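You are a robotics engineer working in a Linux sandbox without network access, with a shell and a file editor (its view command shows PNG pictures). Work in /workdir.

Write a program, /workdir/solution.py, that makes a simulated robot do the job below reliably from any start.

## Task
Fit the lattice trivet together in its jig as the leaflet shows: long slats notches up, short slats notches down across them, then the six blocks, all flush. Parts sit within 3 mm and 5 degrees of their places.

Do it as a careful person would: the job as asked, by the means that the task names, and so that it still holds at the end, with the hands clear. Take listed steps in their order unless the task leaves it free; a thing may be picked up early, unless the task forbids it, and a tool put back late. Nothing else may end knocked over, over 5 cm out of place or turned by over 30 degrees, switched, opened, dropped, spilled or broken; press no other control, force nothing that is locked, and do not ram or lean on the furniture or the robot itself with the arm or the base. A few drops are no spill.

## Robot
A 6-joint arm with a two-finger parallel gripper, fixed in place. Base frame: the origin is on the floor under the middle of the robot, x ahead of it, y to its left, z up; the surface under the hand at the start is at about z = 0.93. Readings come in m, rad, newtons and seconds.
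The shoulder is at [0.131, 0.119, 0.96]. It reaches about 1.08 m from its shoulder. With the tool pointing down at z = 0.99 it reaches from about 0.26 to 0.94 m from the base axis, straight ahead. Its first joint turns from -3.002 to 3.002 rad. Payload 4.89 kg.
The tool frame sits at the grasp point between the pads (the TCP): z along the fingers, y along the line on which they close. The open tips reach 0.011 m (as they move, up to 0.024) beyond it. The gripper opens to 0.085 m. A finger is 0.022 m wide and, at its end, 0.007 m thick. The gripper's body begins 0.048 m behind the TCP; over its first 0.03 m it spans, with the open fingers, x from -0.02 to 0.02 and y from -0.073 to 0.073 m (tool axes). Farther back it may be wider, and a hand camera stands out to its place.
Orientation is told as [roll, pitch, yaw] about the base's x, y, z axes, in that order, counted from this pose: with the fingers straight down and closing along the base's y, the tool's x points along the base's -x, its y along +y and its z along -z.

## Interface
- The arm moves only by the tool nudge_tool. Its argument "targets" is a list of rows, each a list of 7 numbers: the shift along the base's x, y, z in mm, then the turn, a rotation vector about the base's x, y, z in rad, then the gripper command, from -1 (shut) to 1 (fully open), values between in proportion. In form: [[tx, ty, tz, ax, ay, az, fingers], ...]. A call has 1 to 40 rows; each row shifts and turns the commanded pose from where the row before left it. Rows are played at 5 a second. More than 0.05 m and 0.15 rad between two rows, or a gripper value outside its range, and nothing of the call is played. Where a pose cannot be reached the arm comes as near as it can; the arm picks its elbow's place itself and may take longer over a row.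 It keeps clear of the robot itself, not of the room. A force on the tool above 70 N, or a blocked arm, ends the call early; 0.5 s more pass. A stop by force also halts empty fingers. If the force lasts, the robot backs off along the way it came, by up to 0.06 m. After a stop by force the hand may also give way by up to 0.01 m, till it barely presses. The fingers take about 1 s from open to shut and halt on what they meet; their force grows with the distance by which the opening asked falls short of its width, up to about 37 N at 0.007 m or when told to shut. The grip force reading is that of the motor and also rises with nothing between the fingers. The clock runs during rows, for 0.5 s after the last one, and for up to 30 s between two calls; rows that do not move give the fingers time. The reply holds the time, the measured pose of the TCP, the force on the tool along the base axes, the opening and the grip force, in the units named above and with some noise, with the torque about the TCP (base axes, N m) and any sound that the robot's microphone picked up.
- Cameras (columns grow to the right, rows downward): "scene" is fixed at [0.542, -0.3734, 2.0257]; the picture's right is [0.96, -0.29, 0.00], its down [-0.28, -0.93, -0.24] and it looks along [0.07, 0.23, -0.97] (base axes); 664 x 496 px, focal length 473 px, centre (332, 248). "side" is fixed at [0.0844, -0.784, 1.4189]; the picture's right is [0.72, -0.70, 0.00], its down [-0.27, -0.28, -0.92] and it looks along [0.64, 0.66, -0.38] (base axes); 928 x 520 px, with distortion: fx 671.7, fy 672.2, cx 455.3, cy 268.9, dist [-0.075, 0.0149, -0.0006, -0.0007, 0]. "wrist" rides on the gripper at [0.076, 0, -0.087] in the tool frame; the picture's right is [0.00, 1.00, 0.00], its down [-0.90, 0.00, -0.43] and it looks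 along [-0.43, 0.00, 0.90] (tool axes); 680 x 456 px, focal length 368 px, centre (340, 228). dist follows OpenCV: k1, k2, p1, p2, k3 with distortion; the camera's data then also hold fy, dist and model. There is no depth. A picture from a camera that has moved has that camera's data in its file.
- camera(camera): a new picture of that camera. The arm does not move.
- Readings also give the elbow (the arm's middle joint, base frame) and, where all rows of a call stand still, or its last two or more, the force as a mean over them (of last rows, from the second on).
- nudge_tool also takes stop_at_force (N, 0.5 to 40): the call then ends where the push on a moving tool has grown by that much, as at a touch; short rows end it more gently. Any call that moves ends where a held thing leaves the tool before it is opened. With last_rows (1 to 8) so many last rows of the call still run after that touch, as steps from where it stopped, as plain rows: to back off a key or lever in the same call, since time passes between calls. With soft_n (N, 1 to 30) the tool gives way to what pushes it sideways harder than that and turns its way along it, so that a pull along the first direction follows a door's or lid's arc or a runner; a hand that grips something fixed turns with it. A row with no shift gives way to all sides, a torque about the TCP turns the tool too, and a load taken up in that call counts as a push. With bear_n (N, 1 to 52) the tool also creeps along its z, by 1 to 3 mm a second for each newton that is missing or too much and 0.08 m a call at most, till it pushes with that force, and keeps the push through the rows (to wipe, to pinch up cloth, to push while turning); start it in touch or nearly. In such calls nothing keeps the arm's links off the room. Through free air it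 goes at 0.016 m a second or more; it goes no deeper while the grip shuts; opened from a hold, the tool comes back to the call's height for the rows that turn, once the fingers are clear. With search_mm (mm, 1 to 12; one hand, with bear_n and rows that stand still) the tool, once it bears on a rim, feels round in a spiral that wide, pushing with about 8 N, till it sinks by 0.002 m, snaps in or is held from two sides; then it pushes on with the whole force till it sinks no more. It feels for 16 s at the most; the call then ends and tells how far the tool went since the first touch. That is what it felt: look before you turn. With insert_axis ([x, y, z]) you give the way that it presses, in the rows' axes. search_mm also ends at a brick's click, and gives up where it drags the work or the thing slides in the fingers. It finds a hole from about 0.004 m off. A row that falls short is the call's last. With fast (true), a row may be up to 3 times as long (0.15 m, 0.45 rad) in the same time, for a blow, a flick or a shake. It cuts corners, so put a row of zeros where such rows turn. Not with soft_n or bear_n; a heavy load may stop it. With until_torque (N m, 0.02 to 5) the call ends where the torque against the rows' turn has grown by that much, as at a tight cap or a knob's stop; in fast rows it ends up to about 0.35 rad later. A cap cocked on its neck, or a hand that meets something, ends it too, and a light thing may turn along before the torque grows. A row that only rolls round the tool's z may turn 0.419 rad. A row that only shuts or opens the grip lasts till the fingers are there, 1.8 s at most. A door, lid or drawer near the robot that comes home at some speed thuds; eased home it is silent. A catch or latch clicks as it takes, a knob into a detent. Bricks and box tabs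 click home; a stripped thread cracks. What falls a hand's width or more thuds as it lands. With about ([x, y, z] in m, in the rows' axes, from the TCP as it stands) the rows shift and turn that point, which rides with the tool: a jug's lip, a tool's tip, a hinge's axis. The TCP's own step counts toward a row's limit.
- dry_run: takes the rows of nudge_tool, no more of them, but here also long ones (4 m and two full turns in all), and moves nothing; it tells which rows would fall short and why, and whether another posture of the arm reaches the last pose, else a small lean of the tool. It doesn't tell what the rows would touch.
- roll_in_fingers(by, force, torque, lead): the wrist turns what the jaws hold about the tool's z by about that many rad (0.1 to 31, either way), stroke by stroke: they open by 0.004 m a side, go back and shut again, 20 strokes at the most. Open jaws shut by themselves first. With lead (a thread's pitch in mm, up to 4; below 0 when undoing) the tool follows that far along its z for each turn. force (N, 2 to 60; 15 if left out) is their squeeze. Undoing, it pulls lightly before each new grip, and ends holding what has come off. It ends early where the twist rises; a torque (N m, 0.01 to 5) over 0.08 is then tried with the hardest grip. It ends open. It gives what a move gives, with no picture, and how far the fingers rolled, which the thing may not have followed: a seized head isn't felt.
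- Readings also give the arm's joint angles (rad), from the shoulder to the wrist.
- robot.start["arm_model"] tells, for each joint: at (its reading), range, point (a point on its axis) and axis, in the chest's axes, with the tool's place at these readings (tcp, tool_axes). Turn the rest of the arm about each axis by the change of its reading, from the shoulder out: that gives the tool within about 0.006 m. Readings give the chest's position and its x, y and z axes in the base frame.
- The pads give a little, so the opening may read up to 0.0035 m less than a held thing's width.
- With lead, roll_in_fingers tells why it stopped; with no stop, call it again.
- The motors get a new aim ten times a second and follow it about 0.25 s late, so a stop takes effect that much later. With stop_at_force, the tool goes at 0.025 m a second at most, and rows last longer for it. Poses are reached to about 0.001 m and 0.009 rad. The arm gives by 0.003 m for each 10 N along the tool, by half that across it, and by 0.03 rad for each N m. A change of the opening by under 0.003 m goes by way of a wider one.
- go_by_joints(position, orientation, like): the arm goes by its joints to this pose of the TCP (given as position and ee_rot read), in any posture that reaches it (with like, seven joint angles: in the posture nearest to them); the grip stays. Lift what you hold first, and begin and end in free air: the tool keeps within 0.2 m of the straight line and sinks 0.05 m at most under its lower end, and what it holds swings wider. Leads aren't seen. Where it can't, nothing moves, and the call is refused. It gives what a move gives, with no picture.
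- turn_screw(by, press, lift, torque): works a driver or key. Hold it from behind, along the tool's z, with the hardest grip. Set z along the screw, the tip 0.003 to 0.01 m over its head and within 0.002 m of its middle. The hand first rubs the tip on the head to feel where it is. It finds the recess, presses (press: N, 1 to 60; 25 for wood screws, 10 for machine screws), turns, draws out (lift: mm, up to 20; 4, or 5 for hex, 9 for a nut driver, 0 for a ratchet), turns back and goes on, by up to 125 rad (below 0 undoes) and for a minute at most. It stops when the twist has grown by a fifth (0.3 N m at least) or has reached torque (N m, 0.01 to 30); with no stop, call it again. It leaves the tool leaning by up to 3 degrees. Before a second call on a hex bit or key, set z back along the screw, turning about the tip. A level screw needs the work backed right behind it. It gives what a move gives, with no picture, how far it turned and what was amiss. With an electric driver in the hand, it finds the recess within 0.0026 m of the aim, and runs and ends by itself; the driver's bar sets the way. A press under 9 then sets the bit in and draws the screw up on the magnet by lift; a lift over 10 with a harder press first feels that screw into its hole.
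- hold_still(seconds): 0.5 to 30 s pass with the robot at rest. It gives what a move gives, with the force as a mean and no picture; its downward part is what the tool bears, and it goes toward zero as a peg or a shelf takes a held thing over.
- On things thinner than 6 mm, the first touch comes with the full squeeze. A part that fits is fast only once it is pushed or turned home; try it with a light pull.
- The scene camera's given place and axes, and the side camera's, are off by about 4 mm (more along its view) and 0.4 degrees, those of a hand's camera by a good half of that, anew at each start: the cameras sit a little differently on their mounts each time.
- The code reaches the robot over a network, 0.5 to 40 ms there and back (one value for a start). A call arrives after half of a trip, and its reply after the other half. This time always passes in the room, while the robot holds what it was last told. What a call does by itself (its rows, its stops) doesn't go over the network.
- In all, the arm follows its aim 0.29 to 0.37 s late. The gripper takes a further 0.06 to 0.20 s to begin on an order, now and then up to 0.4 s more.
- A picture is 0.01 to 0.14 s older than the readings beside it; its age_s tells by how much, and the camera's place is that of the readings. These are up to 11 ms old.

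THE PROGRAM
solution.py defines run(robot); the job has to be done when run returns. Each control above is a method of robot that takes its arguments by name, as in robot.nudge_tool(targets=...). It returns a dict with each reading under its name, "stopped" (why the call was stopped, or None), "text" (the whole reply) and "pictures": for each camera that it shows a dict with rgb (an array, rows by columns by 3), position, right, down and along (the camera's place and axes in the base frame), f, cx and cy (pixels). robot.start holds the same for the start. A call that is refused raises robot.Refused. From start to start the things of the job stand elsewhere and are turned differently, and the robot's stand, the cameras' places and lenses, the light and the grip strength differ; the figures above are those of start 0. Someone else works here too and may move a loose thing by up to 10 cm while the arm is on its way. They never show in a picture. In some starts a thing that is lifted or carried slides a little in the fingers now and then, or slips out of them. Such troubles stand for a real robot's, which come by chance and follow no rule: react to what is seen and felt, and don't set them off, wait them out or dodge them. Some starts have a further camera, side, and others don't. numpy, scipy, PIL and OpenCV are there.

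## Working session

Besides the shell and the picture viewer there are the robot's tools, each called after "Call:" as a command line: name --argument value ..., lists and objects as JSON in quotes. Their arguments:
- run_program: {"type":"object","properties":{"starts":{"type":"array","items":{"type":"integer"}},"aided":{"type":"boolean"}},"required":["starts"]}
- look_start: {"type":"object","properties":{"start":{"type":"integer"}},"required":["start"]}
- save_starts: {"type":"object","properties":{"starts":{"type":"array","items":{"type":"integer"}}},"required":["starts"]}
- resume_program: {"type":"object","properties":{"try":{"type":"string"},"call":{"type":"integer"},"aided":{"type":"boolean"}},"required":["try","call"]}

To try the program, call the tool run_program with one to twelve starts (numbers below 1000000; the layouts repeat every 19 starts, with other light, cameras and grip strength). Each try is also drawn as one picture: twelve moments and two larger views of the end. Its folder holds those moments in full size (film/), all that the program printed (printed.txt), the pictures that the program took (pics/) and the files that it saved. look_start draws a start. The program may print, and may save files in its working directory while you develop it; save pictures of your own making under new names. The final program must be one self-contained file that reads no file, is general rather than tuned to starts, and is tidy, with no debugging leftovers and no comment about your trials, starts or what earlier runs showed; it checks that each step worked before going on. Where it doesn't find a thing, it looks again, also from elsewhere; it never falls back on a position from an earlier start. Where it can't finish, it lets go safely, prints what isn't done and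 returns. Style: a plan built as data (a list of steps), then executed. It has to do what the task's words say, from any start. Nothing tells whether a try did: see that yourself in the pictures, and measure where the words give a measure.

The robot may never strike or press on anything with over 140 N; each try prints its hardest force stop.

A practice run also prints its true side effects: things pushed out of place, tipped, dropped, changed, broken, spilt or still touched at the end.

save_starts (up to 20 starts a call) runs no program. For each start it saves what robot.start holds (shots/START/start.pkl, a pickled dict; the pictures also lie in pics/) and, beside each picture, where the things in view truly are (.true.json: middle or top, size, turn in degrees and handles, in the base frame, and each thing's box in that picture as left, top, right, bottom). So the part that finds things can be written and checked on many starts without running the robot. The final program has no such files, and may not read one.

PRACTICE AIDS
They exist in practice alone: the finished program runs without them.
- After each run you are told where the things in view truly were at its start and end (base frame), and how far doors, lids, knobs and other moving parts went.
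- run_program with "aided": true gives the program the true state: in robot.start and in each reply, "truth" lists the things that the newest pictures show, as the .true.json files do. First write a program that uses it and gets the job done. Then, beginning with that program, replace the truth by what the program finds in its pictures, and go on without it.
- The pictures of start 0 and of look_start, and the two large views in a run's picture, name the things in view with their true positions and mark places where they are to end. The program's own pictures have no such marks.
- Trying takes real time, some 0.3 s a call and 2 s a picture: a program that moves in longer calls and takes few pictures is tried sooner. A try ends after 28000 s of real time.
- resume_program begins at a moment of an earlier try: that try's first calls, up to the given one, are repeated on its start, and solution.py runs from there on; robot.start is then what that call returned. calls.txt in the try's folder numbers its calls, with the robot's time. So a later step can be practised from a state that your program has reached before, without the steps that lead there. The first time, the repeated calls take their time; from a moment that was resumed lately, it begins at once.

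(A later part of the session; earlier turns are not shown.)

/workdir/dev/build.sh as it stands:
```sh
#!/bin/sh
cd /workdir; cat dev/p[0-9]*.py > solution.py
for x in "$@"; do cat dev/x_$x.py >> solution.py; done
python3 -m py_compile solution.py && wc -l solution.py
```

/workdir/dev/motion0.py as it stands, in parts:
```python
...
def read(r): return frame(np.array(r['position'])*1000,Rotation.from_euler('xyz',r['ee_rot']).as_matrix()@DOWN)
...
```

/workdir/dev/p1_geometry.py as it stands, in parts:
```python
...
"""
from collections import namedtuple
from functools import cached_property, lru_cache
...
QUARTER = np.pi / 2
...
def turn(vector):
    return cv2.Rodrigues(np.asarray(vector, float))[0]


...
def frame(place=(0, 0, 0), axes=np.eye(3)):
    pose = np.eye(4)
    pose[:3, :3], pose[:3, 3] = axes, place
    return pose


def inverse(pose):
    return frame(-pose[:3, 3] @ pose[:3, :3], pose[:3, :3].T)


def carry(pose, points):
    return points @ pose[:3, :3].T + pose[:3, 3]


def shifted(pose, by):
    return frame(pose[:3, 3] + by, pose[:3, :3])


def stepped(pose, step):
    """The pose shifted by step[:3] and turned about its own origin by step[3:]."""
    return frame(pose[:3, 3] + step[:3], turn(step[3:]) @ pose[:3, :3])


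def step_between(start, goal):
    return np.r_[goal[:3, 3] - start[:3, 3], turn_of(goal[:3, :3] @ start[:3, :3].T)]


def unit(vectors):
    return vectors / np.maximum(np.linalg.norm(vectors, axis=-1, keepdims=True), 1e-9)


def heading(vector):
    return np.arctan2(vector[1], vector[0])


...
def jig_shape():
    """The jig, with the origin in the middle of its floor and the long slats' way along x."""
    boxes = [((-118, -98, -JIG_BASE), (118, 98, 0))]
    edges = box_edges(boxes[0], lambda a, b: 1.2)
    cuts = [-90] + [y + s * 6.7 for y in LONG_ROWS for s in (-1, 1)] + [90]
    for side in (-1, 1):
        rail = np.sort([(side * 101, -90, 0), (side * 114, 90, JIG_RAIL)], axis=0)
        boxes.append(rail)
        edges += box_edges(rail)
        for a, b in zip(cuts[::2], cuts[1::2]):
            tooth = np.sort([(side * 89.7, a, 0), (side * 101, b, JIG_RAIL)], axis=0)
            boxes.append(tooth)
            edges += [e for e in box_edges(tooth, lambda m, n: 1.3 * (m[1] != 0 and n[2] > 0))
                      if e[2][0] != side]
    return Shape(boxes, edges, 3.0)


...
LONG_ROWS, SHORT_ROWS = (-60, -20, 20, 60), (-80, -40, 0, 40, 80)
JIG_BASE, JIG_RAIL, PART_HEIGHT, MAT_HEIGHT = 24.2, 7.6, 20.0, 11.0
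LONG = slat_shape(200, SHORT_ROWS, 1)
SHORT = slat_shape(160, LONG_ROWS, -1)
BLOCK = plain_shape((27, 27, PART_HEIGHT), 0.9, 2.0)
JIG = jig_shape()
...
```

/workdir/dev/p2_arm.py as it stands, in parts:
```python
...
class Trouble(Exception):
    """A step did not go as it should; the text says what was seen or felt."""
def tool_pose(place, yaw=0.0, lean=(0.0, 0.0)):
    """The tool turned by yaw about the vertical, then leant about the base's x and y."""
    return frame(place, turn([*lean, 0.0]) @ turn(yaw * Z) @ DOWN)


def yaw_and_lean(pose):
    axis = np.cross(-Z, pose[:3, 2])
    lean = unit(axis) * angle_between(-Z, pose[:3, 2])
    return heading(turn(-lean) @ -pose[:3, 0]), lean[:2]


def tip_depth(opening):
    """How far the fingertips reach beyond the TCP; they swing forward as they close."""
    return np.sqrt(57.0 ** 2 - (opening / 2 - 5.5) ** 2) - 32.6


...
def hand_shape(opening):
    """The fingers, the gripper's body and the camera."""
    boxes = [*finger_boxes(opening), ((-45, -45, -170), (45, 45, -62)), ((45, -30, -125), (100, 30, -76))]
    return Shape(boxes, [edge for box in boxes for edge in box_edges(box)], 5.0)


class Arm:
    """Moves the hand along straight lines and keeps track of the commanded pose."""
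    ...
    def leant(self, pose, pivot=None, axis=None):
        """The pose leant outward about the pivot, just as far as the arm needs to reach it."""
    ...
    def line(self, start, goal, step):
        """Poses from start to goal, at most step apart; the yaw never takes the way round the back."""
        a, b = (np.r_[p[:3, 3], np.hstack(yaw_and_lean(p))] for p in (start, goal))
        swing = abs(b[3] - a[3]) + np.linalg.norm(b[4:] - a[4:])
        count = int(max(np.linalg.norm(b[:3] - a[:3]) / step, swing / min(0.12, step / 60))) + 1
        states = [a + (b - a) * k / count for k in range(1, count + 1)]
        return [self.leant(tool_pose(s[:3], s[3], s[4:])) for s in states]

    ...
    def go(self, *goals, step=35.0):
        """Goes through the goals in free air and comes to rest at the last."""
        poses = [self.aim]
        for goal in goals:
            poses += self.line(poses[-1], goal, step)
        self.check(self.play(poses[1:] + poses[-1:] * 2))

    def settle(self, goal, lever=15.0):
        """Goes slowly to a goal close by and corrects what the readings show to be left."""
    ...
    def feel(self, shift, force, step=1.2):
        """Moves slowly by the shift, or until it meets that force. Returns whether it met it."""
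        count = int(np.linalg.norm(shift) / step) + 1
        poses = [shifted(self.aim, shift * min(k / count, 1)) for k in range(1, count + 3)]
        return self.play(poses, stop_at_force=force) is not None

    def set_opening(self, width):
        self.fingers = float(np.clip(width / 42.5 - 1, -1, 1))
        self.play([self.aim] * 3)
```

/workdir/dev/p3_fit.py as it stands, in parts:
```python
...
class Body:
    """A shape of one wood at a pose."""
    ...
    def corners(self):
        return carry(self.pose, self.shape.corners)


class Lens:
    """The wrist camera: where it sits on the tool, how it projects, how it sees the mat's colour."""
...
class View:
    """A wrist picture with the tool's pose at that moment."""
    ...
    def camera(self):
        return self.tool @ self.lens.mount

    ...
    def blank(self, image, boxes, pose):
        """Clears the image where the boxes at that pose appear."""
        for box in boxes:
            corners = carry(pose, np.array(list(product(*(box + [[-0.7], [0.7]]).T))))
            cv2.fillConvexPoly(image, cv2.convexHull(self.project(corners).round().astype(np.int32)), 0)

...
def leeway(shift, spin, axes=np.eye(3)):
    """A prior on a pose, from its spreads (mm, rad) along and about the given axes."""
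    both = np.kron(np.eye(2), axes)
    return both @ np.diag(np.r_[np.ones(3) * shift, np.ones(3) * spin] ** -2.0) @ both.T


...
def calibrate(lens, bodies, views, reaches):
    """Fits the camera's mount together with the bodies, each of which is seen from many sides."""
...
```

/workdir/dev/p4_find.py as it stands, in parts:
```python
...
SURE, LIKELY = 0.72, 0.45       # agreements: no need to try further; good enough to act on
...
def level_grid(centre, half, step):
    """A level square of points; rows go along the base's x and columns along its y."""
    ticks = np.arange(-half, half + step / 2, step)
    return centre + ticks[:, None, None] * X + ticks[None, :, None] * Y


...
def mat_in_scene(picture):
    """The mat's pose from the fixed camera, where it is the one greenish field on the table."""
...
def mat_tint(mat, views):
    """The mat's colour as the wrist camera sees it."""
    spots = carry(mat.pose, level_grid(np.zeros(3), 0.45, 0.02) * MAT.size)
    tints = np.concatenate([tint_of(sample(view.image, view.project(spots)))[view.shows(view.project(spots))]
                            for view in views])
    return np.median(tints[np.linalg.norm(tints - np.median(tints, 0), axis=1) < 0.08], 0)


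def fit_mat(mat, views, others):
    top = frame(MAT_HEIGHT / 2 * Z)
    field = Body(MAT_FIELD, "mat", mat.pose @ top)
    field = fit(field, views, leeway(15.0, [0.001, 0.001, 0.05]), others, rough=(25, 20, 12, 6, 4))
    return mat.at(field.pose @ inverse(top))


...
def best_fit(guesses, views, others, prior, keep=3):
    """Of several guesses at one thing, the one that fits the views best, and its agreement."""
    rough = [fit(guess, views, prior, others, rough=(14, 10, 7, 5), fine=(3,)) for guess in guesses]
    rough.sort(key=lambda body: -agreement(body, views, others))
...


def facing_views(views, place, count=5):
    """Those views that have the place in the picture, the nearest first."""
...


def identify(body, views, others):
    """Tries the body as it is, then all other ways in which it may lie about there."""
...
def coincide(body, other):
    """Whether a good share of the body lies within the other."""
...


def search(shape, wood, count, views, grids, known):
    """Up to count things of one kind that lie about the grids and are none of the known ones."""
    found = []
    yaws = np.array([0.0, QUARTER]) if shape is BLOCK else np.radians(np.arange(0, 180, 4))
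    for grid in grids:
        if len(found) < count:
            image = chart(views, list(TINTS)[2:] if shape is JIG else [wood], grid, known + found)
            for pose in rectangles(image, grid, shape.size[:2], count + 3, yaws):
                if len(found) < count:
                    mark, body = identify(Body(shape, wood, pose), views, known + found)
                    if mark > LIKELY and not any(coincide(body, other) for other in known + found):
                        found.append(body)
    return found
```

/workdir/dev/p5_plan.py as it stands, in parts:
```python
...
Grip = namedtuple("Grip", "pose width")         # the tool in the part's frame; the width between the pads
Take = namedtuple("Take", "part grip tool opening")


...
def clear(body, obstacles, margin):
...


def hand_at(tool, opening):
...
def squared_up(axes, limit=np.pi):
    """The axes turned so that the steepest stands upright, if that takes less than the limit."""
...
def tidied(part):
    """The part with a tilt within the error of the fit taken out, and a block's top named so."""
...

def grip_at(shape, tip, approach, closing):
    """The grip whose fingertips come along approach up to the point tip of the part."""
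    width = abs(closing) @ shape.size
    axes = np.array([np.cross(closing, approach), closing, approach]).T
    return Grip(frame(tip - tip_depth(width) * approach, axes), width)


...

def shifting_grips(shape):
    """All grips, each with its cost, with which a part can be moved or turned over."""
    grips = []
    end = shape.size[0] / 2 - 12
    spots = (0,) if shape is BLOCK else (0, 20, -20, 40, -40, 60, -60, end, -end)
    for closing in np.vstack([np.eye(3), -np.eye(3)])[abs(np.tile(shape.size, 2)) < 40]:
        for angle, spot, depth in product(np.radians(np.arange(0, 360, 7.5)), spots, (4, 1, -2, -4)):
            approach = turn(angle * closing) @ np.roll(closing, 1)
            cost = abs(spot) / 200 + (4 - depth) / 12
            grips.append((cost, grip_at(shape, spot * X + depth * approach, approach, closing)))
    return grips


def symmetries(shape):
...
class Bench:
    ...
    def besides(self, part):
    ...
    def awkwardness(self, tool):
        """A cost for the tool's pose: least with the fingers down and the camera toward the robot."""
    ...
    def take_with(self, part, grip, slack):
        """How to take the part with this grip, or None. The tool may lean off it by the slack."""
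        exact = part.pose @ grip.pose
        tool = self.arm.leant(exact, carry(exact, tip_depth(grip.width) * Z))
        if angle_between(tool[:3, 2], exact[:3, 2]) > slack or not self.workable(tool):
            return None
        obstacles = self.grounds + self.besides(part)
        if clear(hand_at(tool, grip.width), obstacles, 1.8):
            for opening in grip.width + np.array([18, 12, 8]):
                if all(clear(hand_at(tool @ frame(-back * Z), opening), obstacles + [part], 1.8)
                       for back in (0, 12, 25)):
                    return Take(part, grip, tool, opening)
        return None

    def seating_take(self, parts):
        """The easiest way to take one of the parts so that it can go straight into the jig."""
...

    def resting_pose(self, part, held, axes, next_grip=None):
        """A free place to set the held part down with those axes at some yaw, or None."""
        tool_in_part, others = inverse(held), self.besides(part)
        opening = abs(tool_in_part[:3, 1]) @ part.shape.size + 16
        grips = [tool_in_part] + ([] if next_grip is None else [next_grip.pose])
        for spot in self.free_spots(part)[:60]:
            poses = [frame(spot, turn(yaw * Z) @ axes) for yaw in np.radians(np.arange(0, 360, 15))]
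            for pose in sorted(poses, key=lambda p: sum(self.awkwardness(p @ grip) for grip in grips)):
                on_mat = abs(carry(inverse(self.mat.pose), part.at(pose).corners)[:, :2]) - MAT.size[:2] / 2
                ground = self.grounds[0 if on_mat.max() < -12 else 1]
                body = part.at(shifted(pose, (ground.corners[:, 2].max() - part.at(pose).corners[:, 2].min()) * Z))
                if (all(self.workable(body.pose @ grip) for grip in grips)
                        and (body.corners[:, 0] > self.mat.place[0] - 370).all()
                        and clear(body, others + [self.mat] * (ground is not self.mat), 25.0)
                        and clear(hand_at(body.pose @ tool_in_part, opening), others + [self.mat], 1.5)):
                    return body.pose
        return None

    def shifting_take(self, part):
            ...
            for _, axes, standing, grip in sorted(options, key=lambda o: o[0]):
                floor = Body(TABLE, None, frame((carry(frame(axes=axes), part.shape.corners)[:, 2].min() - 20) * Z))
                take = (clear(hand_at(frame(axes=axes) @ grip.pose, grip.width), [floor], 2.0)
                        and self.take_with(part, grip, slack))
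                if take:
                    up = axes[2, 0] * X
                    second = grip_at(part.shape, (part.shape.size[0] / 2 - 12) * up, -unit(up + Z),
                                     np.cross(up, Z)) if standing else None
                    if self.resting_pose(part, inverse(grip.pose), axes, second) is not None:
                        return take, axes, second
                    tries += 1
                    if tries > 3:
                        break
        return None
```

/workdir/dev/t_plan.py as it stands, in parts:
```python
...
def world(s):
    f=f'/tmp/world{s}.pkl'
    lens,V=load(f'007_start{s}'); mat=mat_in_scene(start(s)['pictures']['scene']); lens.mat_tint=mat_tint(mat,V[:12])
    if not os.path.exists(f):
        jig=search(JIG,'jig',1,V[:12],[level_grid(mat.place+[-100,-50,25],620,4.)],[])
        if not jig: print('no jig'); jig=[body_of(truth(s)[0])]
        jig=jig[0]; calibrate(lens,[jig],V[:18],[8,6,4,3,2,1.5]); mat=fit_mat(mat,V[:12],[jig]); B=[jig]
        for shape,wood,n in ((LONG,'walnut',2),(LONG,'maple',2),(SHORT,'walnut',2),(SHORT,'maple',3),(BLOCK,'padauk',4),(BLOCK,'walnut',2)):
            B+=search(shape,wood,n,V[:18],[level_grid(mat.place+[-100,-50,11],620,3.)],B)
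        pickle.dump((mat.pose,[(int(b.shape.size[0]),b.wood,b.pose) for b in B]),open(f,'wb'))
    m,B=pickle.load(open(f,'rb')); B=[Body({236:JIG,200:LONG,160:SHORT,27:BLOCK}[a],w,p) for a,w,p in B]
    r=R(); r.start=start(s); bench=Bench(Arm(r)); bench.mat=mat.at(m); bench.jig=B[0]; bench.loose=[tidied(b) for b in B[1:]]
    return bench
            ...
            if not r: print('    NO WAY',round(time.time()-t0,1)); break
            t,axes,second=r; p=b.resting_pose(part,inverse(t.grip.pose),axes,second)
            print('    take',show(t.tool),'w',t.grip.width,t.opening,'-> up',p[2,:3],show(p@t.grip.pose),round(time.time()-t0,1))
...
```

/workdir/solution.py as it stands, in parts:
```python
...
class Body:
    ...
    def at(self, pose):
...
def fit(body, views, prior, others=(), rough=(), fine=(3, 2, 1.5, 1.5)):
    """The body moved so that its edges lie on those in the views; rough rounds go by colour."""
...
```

View /workdir/view/a.png

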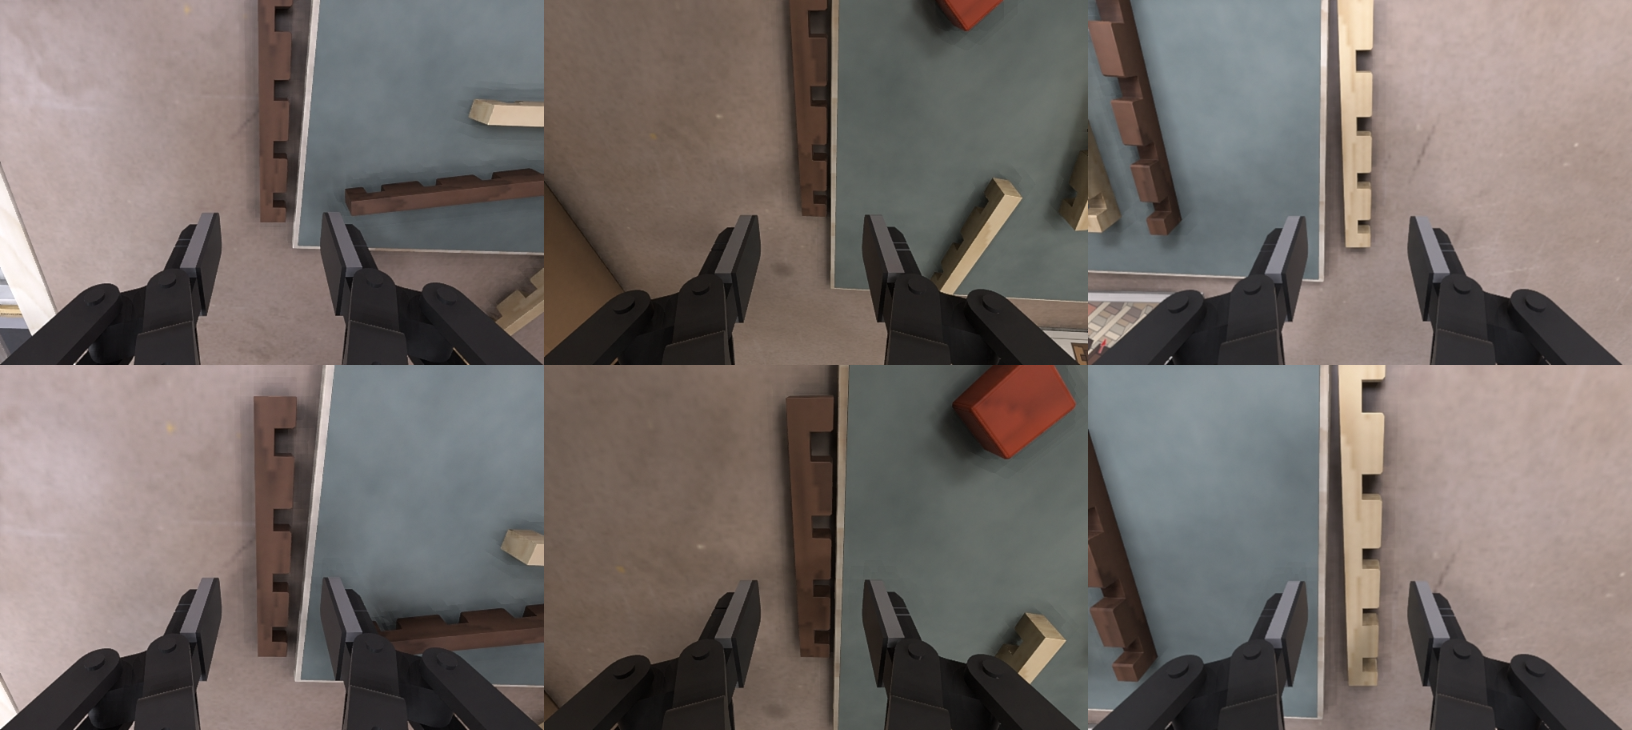

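```bash
cd /workdir && python3 - <<'EOF'
s=open('dev/p5_plan.py').read()
s=s.replace('''def grip_at(shape, tip, approach, closing):
    """The grip whose fingertips come along approach up to the point tip of the part."""
    width = abs(closing) @ shape.size
''','''def grip_at(shape, tip, approach, closing):
    """The grip whose fingertips come along approach up to the point tip of the part."""
    width = TOOTH if abs(closing[0]) > 0.5 else abs(closing) @ shape.size
''')
s=s.replace('''def shifting_grips(shape):''','''def tooth_grips(shape):
    """Grips on a tooth of a slat that lies on its side: a corner of each pad dips into a notch."""
    notches, side = (SHORT_ROWS, 1) if shape is LONG else (LONG_ROWS, -1)
    for closing, tooth, face, depth, angle in product((X, -X), np.add(notches[:-1], 20), (Y, -Y),
                                                      (6.5, 5.0, 3.6), (-QUARTER / 2, QUARTER / 2)):
        approach = turn(angle * X) @ -face
        corner = tooth * X + (6 - depth) * face + side * (depth + 2.7) * Z
        tip = corner + 11 * turn(angle * X) @ np.cross(X, face) * -np.sign(angle)
        yield 2.5 - depth / 4 + abs(tooth) / 200, grip_at(shape, tip, approach, closing)


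@lru_cache(maxsize=None)
def shifting_grips(shape):''').replace("    grips = []\n    end","    grips = [] if shape is BLOCK else list(tooth_grips(shape))\n    end")
s=s.replace("np.array([18, 12, 8])","np.array([18, 12, 8, 6])").replace("for back in (0, 12, 25)","for back in (0, 12, 30)")
s=s.replace('''Take = namedtuple("Take", "part grip tool opening")''','''Take = namedtuple("Take", "part grip tool opening")
TOOTH = 27.0                                    # the length of a slat's tooth, and of a block''')
s=s.replace('''    def resting_pose(self, part, held, axes, next_grip=None):''','''    def resting_pose(self, take, held, axes, next_grip=None):''').replace('''        tool_in_part, others = inverse(held), self.besides(part)
        opening = abs(tool_in_part[:3, 1]) @ part.shape.size + 16
''','''        part, tool_in_part, others = take.part, inverse(held), self.besides(take.part)
''').replace("hand_at(body.pose @ tool_in_part, opening)","hand_at(body.pose @ tool_in_part, take.opening)").replace("self.resting_pose(part, inverse","self.resting_pose(take, inverse")
open('dev/p5_plan.py','w').write(s)
s=open('dev/p4_find.py').read()
s=s.replace("def search(shape, wood, count, views, grids, known):","def search(shape, wood, count, views, grids, known, least=LIKELY):").replace("if mark > LIKELY and not","if mark > least and not")
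open('dev/p4_find.py','w').write(s)
s=open('dev/t_plan.py').read()
s=s.replace("b.resting_pose(part,","b.resting_pose(t,")
open('dev/t_plan.py','w').write(s)
EOF
python3 dev/t_plan.py 11 18 14 2>&1 | cut -c1-150
cat > dev/p6_job.py <<'EOF'


# ---------------------------------------------------------------- the job

Step = namedtuple("Step", "name shape wood x y")        # x and y: the part's place in the jig

PLAN = ([Step("long slat", LONG, "walnut", 0, y) for y in (-60, 60)]
        + [Step("long slat", LONG, "maple", 0, y) for y in (-20, 20)]
        + [Step("short slat", SHORT, "walnut", x, 0) for x in (-80, 80)]
        + [Step("short slat", SHORT, "maple", x, 0) for x in (-40, 40, 0)]
        + [Step("block", BLOCK, "padauk", x, y) for x in (-60, 60) for y in (-40, 40)]
        + [Step("block", BLOCK, "walnut", x, 0) for x in (-20, 20)])

# The heights above its seat at which a part's way gets narrow, and the level in it that has to fit.
MOUTHS = {LONG: [JIG_RAIL], SHORT: [PART_HEIGHT, PART_HEIGHT / 2], BLOCK: [PART_HEIGHT]}
WAIST = {LONG: -7.0, SHORT: 3.0, BLOCK: -7.0}

SURVEY = [(x, y) for k, x in enumerate((-230, -60, 100)) for y in (-380, -140, 100, 320)[::(-1) ** k]]
JIG_LOOKS = [(1.5, 0, 0), (0.6, 0.3, -0.1), (0, 0, 0.15), (0, 0, -0.4), (-0.6, -0.3, -0.1), (-1.5, 0, 0)]
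ATTEMPTS = 12


def label(step):
    return f"{step.wood} {step.name} at ({step.x}, {step.y})"


class Job(Bench):
    """Looks, takes and seats the parts."""

    def __init__(self, robot):
        super().__init__(Arm(robot))
        self.robot, self.lens = robot, Lens(robot.start["pictures"]["wrist"], self.arm.pose)
        self.take = self.held = None            # what is in the hand, and its pose in the tool's frame
        self.calibrated, self.surveys = False, 0

    # ---- going and looking

    def travel(self, goal):
        """Goes up, over everything on the table, and down to the goal."""
        ceiling = 25 + max(body.corners[:, 2].max() for body in self.things + [self.mat])
        load = np.vstack(hand_shape(round(self.arm.opening)).probes[::7])
        if self.take:
            load = np.vstack([load, carry(self.held, self.take.part.shape.corners)])

        def raised(pose):
            return shifted(pose, max(0.0, ceiling - carry(pose, load)[:, 2].min()) * Z)

        start = raised(self.arm.aim)
        self.arm.go(start, *map(raised, self.arm.line(start, raised(goal), 34.0)), goal)

    def look(self):
        """A wrist picture. What is in the hand is measured anew and then left out of the picture."""
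        picture = self.robot.camera(camera="wrist")["pictures"]["wrist"]
        view = View(self.lens, picture["rgb"], self.arm.pose, self.arm.opening)
        if self.take:
            self.measure_held(view)
            view.blank(view.free, self.take.part.shape.boxes, view.tool @ self.held)
        return view

    def look_at(self, place, distance, yaw=0.0, roll=0.0, pitch=0.0):
        """A picture from that far, with the place in its upper half, clear of the fingers."""
        axes = tool_pose(place, yaw, (roll, pitch))[:3, :3]
        spot = carry(self.lens.mount, distance * unit(np.array([0.0, -0.2, 1.0])))
        self.travel(self.arm.leant(frame(place - axes @ spot, axes), place))
        return self.look()

    def find_mat(self):
        """Finds the mat with the fixed camera; if it fails, again with the arm out of the way."""
        picture, home = self.robot.start["pictures"]["scene"], self.arm.aim
        for side in (-200, 200, None):
            self.mat = mat_in_scene(picture)
            if self.mat:
                return
            if side:
                self.arm.go(tool_pose([400, side, home[2, 3]]))
                picture = self.robot.camera(camera="scene")["pictures"]["scene"]
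        raise Trouble("the mat was not found")

    def grid(self, height, step):
        return level_grid(self.mat.place + [-100, -50, MAT_HEIGHT / 2 + height], 640, step)

    def survey(self):
        """Looks over the whole table, each time from other places, and finds everything anew."""
        if self.mat is None:
            self.find_mat()
        change = (0, 1, -1)[self.surveys % 3]
        self.surveys += 1
        views = [self.look_at(self.mat.place + [x - 30 * abs(change), y - 30 * abs(change), 0], 340,
                              0.3 * change, y / 1000) for x, y in SURVEY]
        if not self.calibrated:
            self.lens.mat_tint = mat_tint(self.mat, views)
        views += self.find_jig(views, 0.15 * change)
        self.seated = {step: body for step, body in self.seated.items()
                       if agreement(body, facing_views(views, body.place), self.besides(body)) > 0.2}
        self.find_parts(views)
        if not self.calibrated:
            calibrate(self.lens, self.things, views, (3, 3, 2, 2, 1.5, 1.5))
            self.mat, self.calibrated = fit_mat(self.mat, views, self.things), True
            self.move_jig(frame(self.jig.place, squared_up(self.jig.pose[:3, :3], 0.015)))
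        self.loose = [tidied(part) for part in self.loose]

    def find_jig(self, views, yaw):
        """Finds the jig in the views, then looks at it from all round. Returns these close views."""
        if self.jig is None or not self.jig_in_place(views):
            found = search(JIG, "jig", 1, views, [self.grid(20, 4.0)], [], 0.15)
            if not found:
                raise Trouble("the jig was not found")
            if self.jig is None:
                self.jig = found[0]
            poses = [found[0].pose @ flip for flip in symmetries(JIG)]
            self.move_jig(max(poses, key=lambda pose: pose[:3, 0] @ self.jig.pose[:3, 0]))
        close = [self.look_at(self.jig.place, 270, look[0] + yaw, *look[1:]) for look in JIG_LOOKS]
        if not self.calibrated:
            calibrate(self.lens, [self.jig], views + close, (10, 8, 6, 4, 3, 2, 1.5))
        if not self.jig_in_place(close):
            raise Trouble("the jig was not where it had been seen")
        return close

    def jig_in_place(self, views):
        """Whether the views show the jig where it was, or close by; a clear shift is taken over."""
        seated = list(self.seated.values())
        jig = fit(self.jig, views, leeway([4, 4, 0.2], [0.001, 0.001, 0.03]), seated, fine=(6, 4, 3, 2, 1.5))
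        shift = np.linalg.norm(jig.corners - self.jig.corners, axis=1).max()
        if agreement(jig, views, seated) < 0.4 or (shift > 1.5 and len(views) < 2):
            return False
        if shift > 0.8 and len(views) > 1:
            self.move_jig(jig.pose)
        return True

    def move_jig(self, pose):
        move = pose @ inverse(self.jig.pose)
        self.jig = self.jig.at(pose)
        self.seated = {step: body.at(move @ body.pose) for step, body in self.seated.items()}

    def find_parts(self, views):
        """Finds the parts that are still to go in, the larger first, since a piece of one looks like a smaller."""
        self.loose = []
        wanted = Counter((step.shape, step.wood) for step in PLAN if step not in self.seated)
        if self.take:
            wanted[self.take.part.shape, self.take.part.wood] -= 1
        grids = [self.grid(5, 3.0)] + [level_grid(self.jig.place + z * Z, 260, 3.0) for z in (12, 30)]
        for (shape, wood), count in wanted.items():
            self.loose += search(shape, wood, count, views, grids, self.things)

    # ---- taking a part and setting it down

    def plan_take(self, parts):
        """How to take one of the parts, with the axes and the next grip if it has to be set down again."""
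        take = self.seating_take(parts)
        plan = (take, None, None) if take else next(filter(None, map(self.shifting_take, parts)), None)
        if plan is None:
            raise Trouble("no way to take the part was found" if parts else "the part was not found")
        return plan

    def inspect(self, take):
        """Looks at the part from two places, the last just before the grip. Returns it as seen."""
        self.arm.set_opening(take.opening)
        before, part = take.tool @ frame(-55 * Z), take.part
        aside = take.tool[:3, 1] * np.sign((self.mat.place - 300 * X - part.place) @ take.tool[:3, 1])
        views = []
        for pose in (shifted(before, 50 * Z + 90 * aside), before):
            self.travel(pose)
            views.append(self.look())
        others = self.besides(part)
        mark, seen = identify(part, views, others)
        if mark < LIKELY or agreement(seen, views[1:], others) < 0.3:
            raise Trouble("the part is no longer where it was seen")
        self.loose[self.loose.index(part)] = seen = tidied(seen)
        return seen

    def pick_up(self, take):
        arm, way = self.arm, take.tool[:3, 2]
        if np.linalg.norm(step_between(arm.aim, shifted(take.tool, -55 * way)) * [1, 1, 1, 99, 99, 99]) > 15:
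            self.travel(shifted(take.tool, -55 * way))
        arm.set_opening(take.opening)
        arm.settle(shifted(take.tool, -24 * way), 0.0)
        if arm.feel(take.tool[:3, 3] - arm.pose[:3, 3], 5.0, 2.5):
            arm.feel(-40 * way, 10.0, 5.0)
            raise Trouble("the fingers met something on their way to the part")
        arm.set_opening(0)
        if abs(arm.opening - take.grip.width) > 3.5:
            found = arm.opening
            arm.set_opening(max(take.opening, found + 6))
            arm.feel(-40 * way, 10.0, 5.0)
            raise Trouble(f"the fingers closed to {found:.0f} mm instead of {take.grip.width:.0f} mm")
        planned = inverse(take.grip.pose)
        offset = step_between(planned, inverse(arm.pose) @ take.part.pose)
        self.take, self.held = take, stepped(planned, offset * [1, 0, 1, 0, 1, 0])
        self.loose.remove(take.part)
        if arm.feel(20 * Z, 8.0, 4.0):
            raise Trouble("the part did not come up with the fingers")

    def measure_held(self, view):
        """Finds how the part sits in the fingers; it may have slid or swung between the pads."""
        if self.arm.opening < self.take.grip.width - 4:
            raise Trouble("the fingers are empty")
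        part, tool = self.take.part, view.tool
        prior = leeway([6, 0.3, 6], [0.005, 0.15, 0.005], tool[:3, :3])
        body = fit(part.at(tool @ self.held), [view], prior, fine=(5, 3, 2, 1.5, 1.5))
        best = (agreement(body, [view]), body)
        if best[0] < SURE:
            pads = frame((tip_depth(self.arm.opening) - 5) * Z)
            guesses = [part.at(tool @ pads @ frame([x, 0, z], turn(pitch * Y)) @ inverse(pads) @ self.held)
                       for x, z, pitch in product((0, -6, 6), (0, 5), (0, -0.1, 0.1, -0.25, 0.25))]
            other = best_fit(guesses, [view], (), prior)
            best = other if other[0] > best[0] + 0.04 else best
        if best[0] > 0.3:
            self.held = inverse(tool) @ best[1].pose
        return best[0]

    def let_go(self, opening, way):
        """Opens the fingers and draws them back against that way."""
        self.take = None
        self.arm.set_opening(opening)
        self.arm.go(shifted(self.arm.aim, -12 * way), step=3.0)
        self.arm.go(shifted(self.arm.aim, -30 * way), step=10.0)

    def set_down(self, axes, next_grip=None):
        """Sets the held part down on a free place, with the given axes but for the yaw."""
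        take = self.take
        pose = self.resting_pose(take, self.held, axes, next_grip)
        if pose is None:
            raise Trouble("no place to set the part down was found")
        self.travel(shifted(pose @ inverse(self.held), 30 * Z))
        self.look()
        self.arm.settle(shifted(pose @ inverse(self.held), 8 * Z), 0.0)
        self.arm.feel(-11 * Z, 2.5, 0.8)
        self.let_go(take.opening, self.arm.pose[:3, 2])
        self.loose.append(take.part.at(pose))

    # ---- seating a part

    def seat_of(self, step):
        return self.jig.pose @ frame([step.x, step.y, PART_HEIGHT / 2], turn(QUARTER * (step.shape is SHORT) * Z))

    def goal_of(self, step):
        """The held part's pose in its seat, in the one of its like turns that suits the arm best."""
        return min((self.seat_of(step) @ flip for flip in symmetries(step.shape)),
                   key=lambda pose: self.awkwardness(pose @ inverse(self.held)))

    def lower(self, step, aside):
        """Lowers the held part into its seat, as far as the fingers have room. Returns whether it went in."""
        arm, shape, goal = self.arm, step.shape, shifted(self.goal_of(step), aside)
        top = MOUTHS[shape][0] + 2.5
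        high = shifted(goal, top * Z)
        tool = arm.leant(high @ inverse(self.held), carry(high, WAIST[shape] * Z),
                         None if shape is BLOCK else goal[:3, 0])
        home = shifted(tool, -top * Z)
        lowest = next((z for z in np.arange(0.0, top, 1.0)
                       if clear(hand_at(shifted(home, z * Z), self.take.grip.width + 8), self.things, 1.0)), top)
        arm.go(shifted(tool, 12 * Z), step=10.0)
        levels = [z + 2.5 for z in MOUTHS[shape]] + [lowest]
        for mouth, start, end in zip(MOUTHS[shape], levels, levels[1:]):
            arm.settle(shifted(home, start * Z), shape.size[0] / 2)
            for force in (4.0, 8.0):
                if not arm.feel((max(end, lowest) + home[2, 3] - arm.pose[2, 3]) * Z, force):
                    break
            if arm.opening < self.take.grip.width - 4:
                raise Trouble("the fingers are empty")
            if arm.pose[2, 3] - home[2, 3] > max(mouth - 3.5, lowest + 2):
                return False
        return True

    def seat(self, step):
        self.travel(shifted(self.goal_of(step) @ inverse(self.held), 70 * Z))
        if not self.jig_in_place([self.look()]):
            self.survey()
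            self.travel(shifted(self.goal_of(step) @ inverse(self.held), 70 * Z))
            self.look()
        for x, y in ((0, 0), (0, 0), (0.8, 0), (-0.8, 0), (0, 0.8), (0, -0.8)):
            if self.lower(step, self.jig.pose[:3, :3] @ [x, y, 0]):
                return self.let_go(self.take.grip.width + 8, -Z)
            self.arm.go(shifted(self.arm.aim, 30 * Z), step=5.0)
            self.look()
        raise Trouble("the part did not go into its seat")

    def seated_as_seen(self, step, views):
        """The part as the views show it in or just over its seat, or None; and how far it stands proud."""
        seat = Body(step.shape, step.wood, self.seat_of(step))
        others = [self.jig] + [body for other, body in self.seated.items() if other != step]
        prior = leeway([1, 1, 5], 0.04)
        best = (0.0, seat)
        for height, pitch in ((0, 0), (4, 0.035), (4, -0.035), (5, 0), (10, 0)):
            guess = seat.at(seat.pose @ frame(height * Z, turn(pitch * Y)))
            body = fit(guess, views, prior, others, fine=(4, 3, 2, 1.5, 1.5))
            best = max(best, (agreement(body, views, others) - 0.03 * (height > 0), body), key=lambda pair: pair[0])
        mark, body = best
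        off = body.corners - seat.corners
        return (body if mark > 0.35 and abs(off[:, :2]).max() < 2.8 else None), off[:, 2].max()

    def press(self, body):
        """Presses the part down where it stands highest, with the fingers shut."""
        reach = max(0.0, body.shape.size[0] / 2 - 35) * np.clip(body.pose[2, 0] / 0.02, -1, 1)
        spot = carry(body.pose, np.array([reach, 0, PART_HEIGHT / 2]))
        tool = self.arm.leant(tool_pose(spot + (tip_depth(0) + 8) * Z, (heading(body.pose[:3, 0]) + QUARTER) % np.pi - QUARTER), spot)
        self.arm.set_opening(0)
        self.travel(tool)
        self.arm.feel((self.jig.place[2] + PART_HEIGHT - 11 - spot[2]) * Z, 12.0)
        self.arm.go(shifted(self.arm.aim, 30 * Z), step=8.0)

    def confirm(self, step):
        """Looks whether the part sits flush in its seat, and presses it home if it stands proud."""
        place = self.seat_of(step)[:3, 3]
        for attempt in range(3):
            side = 0.8 * np.sign(yaw_and_lean(self.arm.aim)[0] - heading(place) + 1e-6) + 0.3 * attempt
            views = [self.look_at(place, 235, heading(place) + yaw) for yaw in (side, -side)]
            if not self.jig_in_place(views):
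                break
            body, proud = self.seated_as_seen(step, views)
            if body and proud < 2.0:
                self.seated[step] = body
                return
            if body and attempt < 2:
                self.press(body)
        self.seated.pop(step, None)
        raise Trouble("the part was not seen flush in its seat")

    # ---- carrying out the plan

    def advance(self, step):
        """Takes a part for the step and seats it or, if it lies badly, sets it down better."""
        parts = [part for part in self.loose if (part.shape, part.wood) == (step.shape, step.wood)]
        if any(coincide(part, part.at(self.seat_of(step))) and self.in_seat(step, part) for part in parts):
            return
        take, axes, next_grip = self.plan_take([self.inspect(self.plan_take(parts)[0])])
        self.pick_up(take)
        if axes is None:
            self.seat(step)
            self.confirm(step)
        else:
            self.set_down(axes, next_grip)

    def in_seat(self, step, part):
        """Whether a part that counts as loose lies in the step's seat after all."""
        if np.linalg.norm(part.place - self.seat_of(step)[:3, 3]) > 2.0 or abs(part.pose[2, 2]) < 0.99:
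            return False
        self.loose.remove(part)
        self.confirm(step)
        return True

    def free_hand(self):
        """Sets down what the fingers still hold, as it lay, and opens them."""
        if self.take and self.arm.opening > self.take.grip.width - 4:
            lying = squared_up(self.take.part.pose[:3, :3])
            self.set_down(lying)
        self.take = None
        self.arm.set_opening(max(self.arm.opening, 45))

    def review(self):
        """Looks at the whole trivet once more, and again closely at any part in doubt."""
        views = [self.look_at(self.jig.place, 250, *look) for look in JIG_LOOKS[1:5]]
        for step in PLAN:
            body, proud = self.seated_as_seen(step, views)
            if body is None or proud > 2.0:
                self.confirm(step)

    def work(self):
        """Goes through the plan. After any trouble it frees the hand and looks at everything anew."""
        attempts, stale = Counter(), True
        while True:
            step = next((step for step in PLAN if step not in self.seated), None)
            attempts[step] += 1
            if attempts[step] > ATTEMPTS:
                return
            try:
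                if stale:
                    self.free_hand()
                    self.survey()
                    stale = False
                elif step:
                    self.advance(step)
                else:
                    return self.review()
            except Trouble as trouble:
                print(f"{label(step) if step else 'last look'}: {trouble}")
                stale = True

    def withdraw(self):
        self.free_hand()
        if self.mat:
            self.travel(tool_pose([max(self.mat.place[0] - 300, 450), self.mat.place[1], self.mat.place[2] + 230]))


def run(robot):
    job = Job(robot)
    try:
        job.work()
        job.withdraw()
    except (Trouble, robot.Refused) as trouble:
        print("Stopped:", trouble)
    missing = [label(step) for step in PLAN if step not in job.seated]
    print("Not done: " + "; ".join(missing) if missing else "The trivet is complete.")
EOF
sed -i 's/^from collections import namedtuple/from collections import Counter, namedtuple/' dev/p1_geometry.py
cat > dev/x_log.py <<'EOF'


# ---- dev logging
import json, time, io, contextlib, traceback
np.set_printoptions(precision=2,suppress=True,linewidth=200)
K=np.array([1,1,1,57.3,57.3,57.3]); LOG=[]; TEXT=[]; _print=print
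def say(*a):
    TEXT.append(' '.join(str(x) for x in a)); open('dev.txt','w').write('\n'.join(TEXT)+'\n')
def print(*a): say('!!',*a); _print(str(' '.join(map(str,a)))[:130])
def wrap(cls,name,before=None,after=None):
    f=getattr(cls,name)
    def g(self,*a,**k):
        st=before(self,*a,**k) if before else None
        r=f(self,*a,**k)
        if after: after(self,r,st,*a,**k)
        return r
    setattr(cls,name,g)
def sh(t):
    y,l=yaw_and_lean(t); return f'{t[:3,3].round().astype(int)} yaw {np.degrees(y):.0f} lean {np.degrees(l).round().astype(int)}'
def nm(b): return f'{int(b.shape.size[0])}{b.wood[0]} {b.place.round(1)} up {b.pose[2,:3]}'
def pack(b): return [int(b.shape.size[0]),b.wood,b.pose.tolist()]
def _look(self,*a):
    LOG.append(dict(tag=traceback.extract_stack()[-3].name+'<'+traceback.extract_stack()[-4].name,pose=self.arm.pose.tolist(),opening=self.arm.opening,mount=self.lens.mount.tolist(),tint=list(map(float,self.lens.mat_tint)),
        held=pack(self.take.part.at(self.held)) if self.take else None,things=[pack(b) for b in self.things],mat=self.mat.pose.tolist()))
    if len(LOG)%5==0: json.dump(LOG,open('log.json','w'))
wrap(Job,'look',_look)
wrap(Job,'survey',None,lambda s,r,st:say('survey',len(LOG),'jig',nm(s.jig),round(np.degrees(heading(s.jig.pose[:3,0])),2),'loose',len(s.loose),'seated',len(s.seated),'mount',step_between(s.lens.given,s.lens.mount)*K))
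wrap(Job,'advance',lambda s,step:say('==',label(step),'t',round(s.arm.reply['clock']),'pic',len(LOG)))
wrap(Job,'inspect',None,lambda s,r,st,t:say(' seen',nm(r),'moved',(r.place-t.part.place).round(1)))
wrap(Job,'pick_up',lambda s,t:say(' take',sh(t.tool),'w',t.grip.width,t.opening,'grip',t.grip.pose[:3,3].round()))
wrap(Job,'measure_held',lambda s,v:s.held,lambda s,r,st,v:say('  held',len(LOG)-1,round(r,2),(step_between(st,s.held)*K)[[0,1,2,4]],round(s.arm.opening,1)))
wrap(Job,'set_down',None,lambda s,r,st,*a:say(' set down',nm(s.loose[-1]),sh(s.arm.aim)))
wrap(Job,'press',lambda s,b:say(' PRESS',nm(b)))
wrap(Job,'move_jig',lambda s,p:say(' JIG MOVE',step_between(s.jig.pose,p)*K))
CUR={}
def _low(s,step,aside): CUR.update(job=s,goal=s.goal_of(step))
def _lowd(s,r,st,step,aside): CUR.clear(); r or say('  RETRY')
wrap(Job,'lower',_low,_lowd)
def _err(arm):
    j=CUR['job']; e=step_between(CUR['goal'],arm.pose@j.held) if j.take else np.zeros(6); R=CUR['goal'][:3,:3]; return np.r_[e[:3]@R,e[3:]@R*57.3]
def _feel(arm,r,st,shift,force,*a):
    if CUR: say('  feel',force,'STOP' if r else 'ok',st[[0,1,2,5]],'->',_err(arm),*((arm.reply['contact_force'],arm.reply['ft_torque']) if r else ()))
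    elif r: say('  touch',force,sh(arm.pose),arm.reply['contact_force'],arm.reply['stopped'][:60])
wrap(Arm,'feel',lambda arm,*a:_err(arm) if CUR else None,_feel)
_ag=agreement; LAST=[]
def agreement(*a,**k):
    m=_ag(*a,**k); LAST.append(m); del LAST[:-8]; return m
wrap(Job,'seated_as_seen',None,lambda s,r,st,step,v:say('  seat',label(step)[:1]+label(step).split('at ')[-1],np.array(LAST[-5:]),'proud',round(r[1],1),(step_between(s.seat_of(step),r[0].pose)*K).round(1) if r[0] else None))
wrap(Job,'jig_in_place',None,lambda s,r,st,v:(not r or LAST[-1]<0.5) and say('  jig',len(v),r,round(LAST[-1],2)))
_run=run
def run(robot):
    t0=time.time()
    try: _run(robot)
    except Exception:
        say(traceback.format_exc()); raise
    finally: json.dump(LOG,open('log.json','w')); say('real',round(time.time()-t0),'pics',len(LOG))
EOF
dev/build.sh log
```

```text
== 11 15 0.5
160 walnut [ 640 -233  934] up [-0. -1. -0.]
    take [ 658 -232  958] yaw 2 lean [-1 44] w 27.0 35.0 -> up [-0. -1. -0.] [ 627 -209  960] yaw 2 lean [-1 44] 0.9
    take [ 607 -134  957] yaw -88 lean [-37  -1] w 20.0 38.0 -> up [1. 0. 0.] [ 619 -192 1086] yaw 60 lean [-45  26] 0.1
    take [ 625 -219 1029] yaw -30 lean [22 38] w 12.0 30.0 -> up [0. 0. 1.] [ 569 -253  959] yaw -60 lean [-38 -22] 0.1
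27 walnut [637 262 942] up [-0.  1. -0.]
    take [620 270 960] yaw -24 lean [-18 -41] w 27.0 39.0 -> up [ 0.  0. -1.] [567 329 958] yaw -0 lean [ 0 44] 0.1
== 18 15 0.5
160 walnut [ 869 -402  936] up [-0.  1. -0.]
    take [ 869 -386  963] yaw -91 lean [-44   0] w 27.0 35.0 -> up [-0.  1. -0.] [ 588 -278  964] yaw -46 lean [-32 -31] 1.5
    take [ 653 -236  958] yaw 44 lean [-26  26] w 20.0 38.0 -> up [1. 0. 0.] [ 588 -241 1087] yaw -60 lean [-45 -26] 0.1
    take [ 583 -269 1029] yaw 30 lean [ 22 -38] w 12.0 30.0 -> up [0. 0. 1.] [ 617 -294  959] yaw -15 lean [11 43] 0.1
160 maple [ 986 -284  951] up [-0. -0.  1.]
    take [ 944 -276  971] yaw -10 lean [-1 -9] w 12.0 30.0 -> up [0. 0. 1.] [ 562 -178  961] yaw -30 lean [-3 -6] 0.2
== 14 15 0.4
200 maple [808 370 935] up [ 0. -1.  0.]
    take [848 373 961] yaw 4 lean [0 0] w 20.0 26.0 -> up [ 0. -1.  0.] [546 315 962] yaw 64 lean [0 0] 0.8
    take [486 233 960] yaw -26 lean [-19 -40] w 27.0 35.0 -> up [0. 0. 1.] [553 219 958] yaw -0 lean [ 0 45] 0.1
27 padauk [ 707 -402  945] up [ 0.35 -0.29  0.89]
    take [ 704 -407  964] yaw -49 lean [15 -8] w 27.0 45.0 -> up [0. 0. 1.] [ 555 -256  959] yaw -45 lean [-10 -10] 0.1
27 padauk [583 158 939] up [ 0. -0.  1.] tight 33.0 [ 0.    0.   23.84]
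1326 solution.py
```

Call:
run_program --starts '[0,18]'

```text
start 0: the program ran to its end; ended at 2088 s after 1146 calls; force stops 0; side effects: none; picture: runs/009_start0/film.png
truly, at the start (base frame, m): trivet jig middle [0.87, -0.123, 0.957], turned -170.0 degrees; long walnut slat middle [0.84, 0.045, 0.951], turned 0.0 degrees; long maple slat middle [0.84, 0.09, 0.951], turned 0.0 degrees; long maple slat middle [0.646, 0.209, 0.94], turned -91.0 degrees; long walnut slat middle [0.925, 0.16, 0.951], turned -170.0 degrees; short walnut slat middle [0.621, -0.252, 0.94], turned 83.0 degrees; short maple slat middle [0.892, -0.328, 0.951], turned -169.0 degrees; short maple slat middle [0.749, -0.441, 0.951], turned -91.0 degrees; short maple slat middle [0.839, -0.549, 0.94], turned -140.0 degrees; short walnut slat middle [0.666, -0.463, 0.951], turned -95.0 degrees; padauk inlay block middle [0.65, -0.011, 0.947], turned -55.0 degrees; padauk inlay block middle [0.685, -0.133, 0.951], turned -33.0 degrees; padauk inlay block middle [0.633, -0.055, 0.943], turned -93.0 degrees; padauk inlay block middle [0.906, -0.399, 0.951], turned -171.0 degrees; walnut inlay block middle [0.7, 0.045, 0.951], turned -62.0 degrees; walnut inlay block middle [0.678, -0.253, 0.951], turned -34.0 degrees
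truly, at the end (base frame, m): trivet jig middle [0.87, -0.123, 0.957], turned -170.0 degrees; long walnut slat middle [0.88, -0.182, 0.975], turned 10.0 degrees; long maple slat middle [0.873, -0.143, 0.975], turned 10.0 degrees; long maple slat middle [0.866, -0.103, 0.975], turned -170.0 degrees; long walnut slat middle [0.859, -0.064, 0.975], turned -170.0 degrees; short walnut slat middle [0.949, -0.109, 0.975], turned 100.0 degrees; short maple slat middle [0.83, -0.13, 0.975], turned 100.0 degrees; short maple slat middle [0.909, -0.116, 0.975], turned -80.0 degrees; short maple slat middle [0.87, -0.123, 0.975], turned 100.0 degrees; short walnut slat middle [0.791, -0.137, 0.975], turned -80.0 degrees; padauk inlay block middle [0.803, -0.094, 0.975], turned 10.0 degrees; padauk inlay block middle [0.817, -0.173, 0.975], turned 10.0 degrees; padauk inlay block middle [0.922, -0.073, 0.975], turned -80.0 degrees; padauk inlay block middle [0.936, -0.152, 0.975], turned -169.0 degrees; walnut inlay block middle [0.611, 0.181, 0.94], turned -90.0 degrees; walnut inlay block middle [0.851, -0.127, 0.975], turned 10.0 degrees
maple long slat at (0, -20): the part is no longer where it was seen
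walnut block at (-20, 0): the part was not seen flush in its seat
walnut block at (-20, 0): the part did not go into its seat
walnut block at (-20, 0): the part did not go into its seat
walnut block at (-20, 0): the part did not go into its seat
walnut block at (-20, 0): the part did not go into its seat
walnut block at (-20, 0): the part did not go into its seat
Not done: walnut block at (-20, 0); walnut block at (20, 0)

start 18: the program ran to its end; ended at 768 s after 420 calls; force stops 0; side effects: none; picture: runs/009_start18/film.png
truly, at the start (base frame, m): trivet jig middle [0.88, -0.02, 0.957], turned -90.0 degrees; long walnut slat middle [0.89, 0.145, 0.951], turned 0.0 degrees; long maple slat middle [0.89, 0.19, 0.951], turned 0.0 degrees; long maple slat middle [0.791, 0.366, 0.949], turned 122.0 degrees; long walnut slat middle [0.89, 0.235, 0.951], turned 0.0 degrees; short walnut slat middle [0.663, -0.147, 0.94], turned 117.0 degrees; short maple slat middle [0.857, -0.228, 0.951], turned -170.0 degrees; short maple slat middle [0.987, -0.284, 0.951], turned 170.0 degrees; short maple slat middle [0.842, -0.181, 0.951], turned -179.0 degrees; short walnut slat middle [0.869, -0.403, 0.936], turned 179.0 degrees; padauk inlay block middle [0.696, 0.12, 0.946], turned -59.0 degrees; padauk inlay block middle [0.679, 0.235, 0.94], turned -168.0 degrees; padauk inlay block middle [0.754, 0.025, 0.951], turned 176.0 degrees; padauk inlay block middle [0.793, -0.325, 0.951], turned 135.0 degrees; walnut inlay block middle [0.662, -0.01, 0.94], turned 16.0 degrees; walnut inlay block middle [0.738, -0.367, 0.951], turned -76.0 degrees
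truly, at the end (base frame, m): trivet jig middle [0.88, -0.02, 0.957], turned -90.0 degrees; long walnut slat middle [0.94, -0.02, 0.975], turned -90.0 degrees; long maple slat middle [0.9, -0.02, 0.975], turned -90.0 degrees; long maple slat middle [0.86, -0.021, 0.975], turned 90.0 degrees; long walnut slat middle [0.82, -0.021, 0.975], turned -90.0 degrees; short walnut slat middle [0.881, -0.101, 0.975], turned -180.0 degrees; short maple slat middle [0.857, -0.228, 0.951], turned -170.0 degrees; short maple slat middle [0.987, -0.284, 0.951], turned 170.0 degrees; short maple slat middle [0.842, -0.181, 0.951], turned -179.0 degrees; short walnut slat middle [0.869, -0.4, 0.936], turned 180.0 degrees; padauk inlay block middle [0.696, 0.12, 0.946], turned -60.0 degrees; padauk inlay block middle [0.679, 0.235, 0.94], turned -168.0 degrees; padauk inlay block middle [0.754, 0.025, 0.951], turned 176.0 degrees; padauk inlay block middle [0.793, -0.325, 0.951], turned 135.0 degrees; walnut inlay block middle [0.662, -0.01, 0.94], turned 16.0 degrees; walnut inlay block middle [0.738, -0.367, 0.951], turned -76.0 degrees
walnut short slat at (80, 0): the fingers closed to 0 mm instead of 20 mm
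walnut short slat at (80, 0): no way to take the part was found
walnut short slat at (80, 0): no way to take the part was found
walnut short slat at (80, 0): no way to take the part was found
walnut short slat at (80, 0): no way to take the part was found
walnut short slat at (80, 0): the part was not found
Not done: walnut short slat at (80, 0); maple short slat at (-40, 0); maple short slat at (40, 0); maple short slat at (0, 0); pad
```

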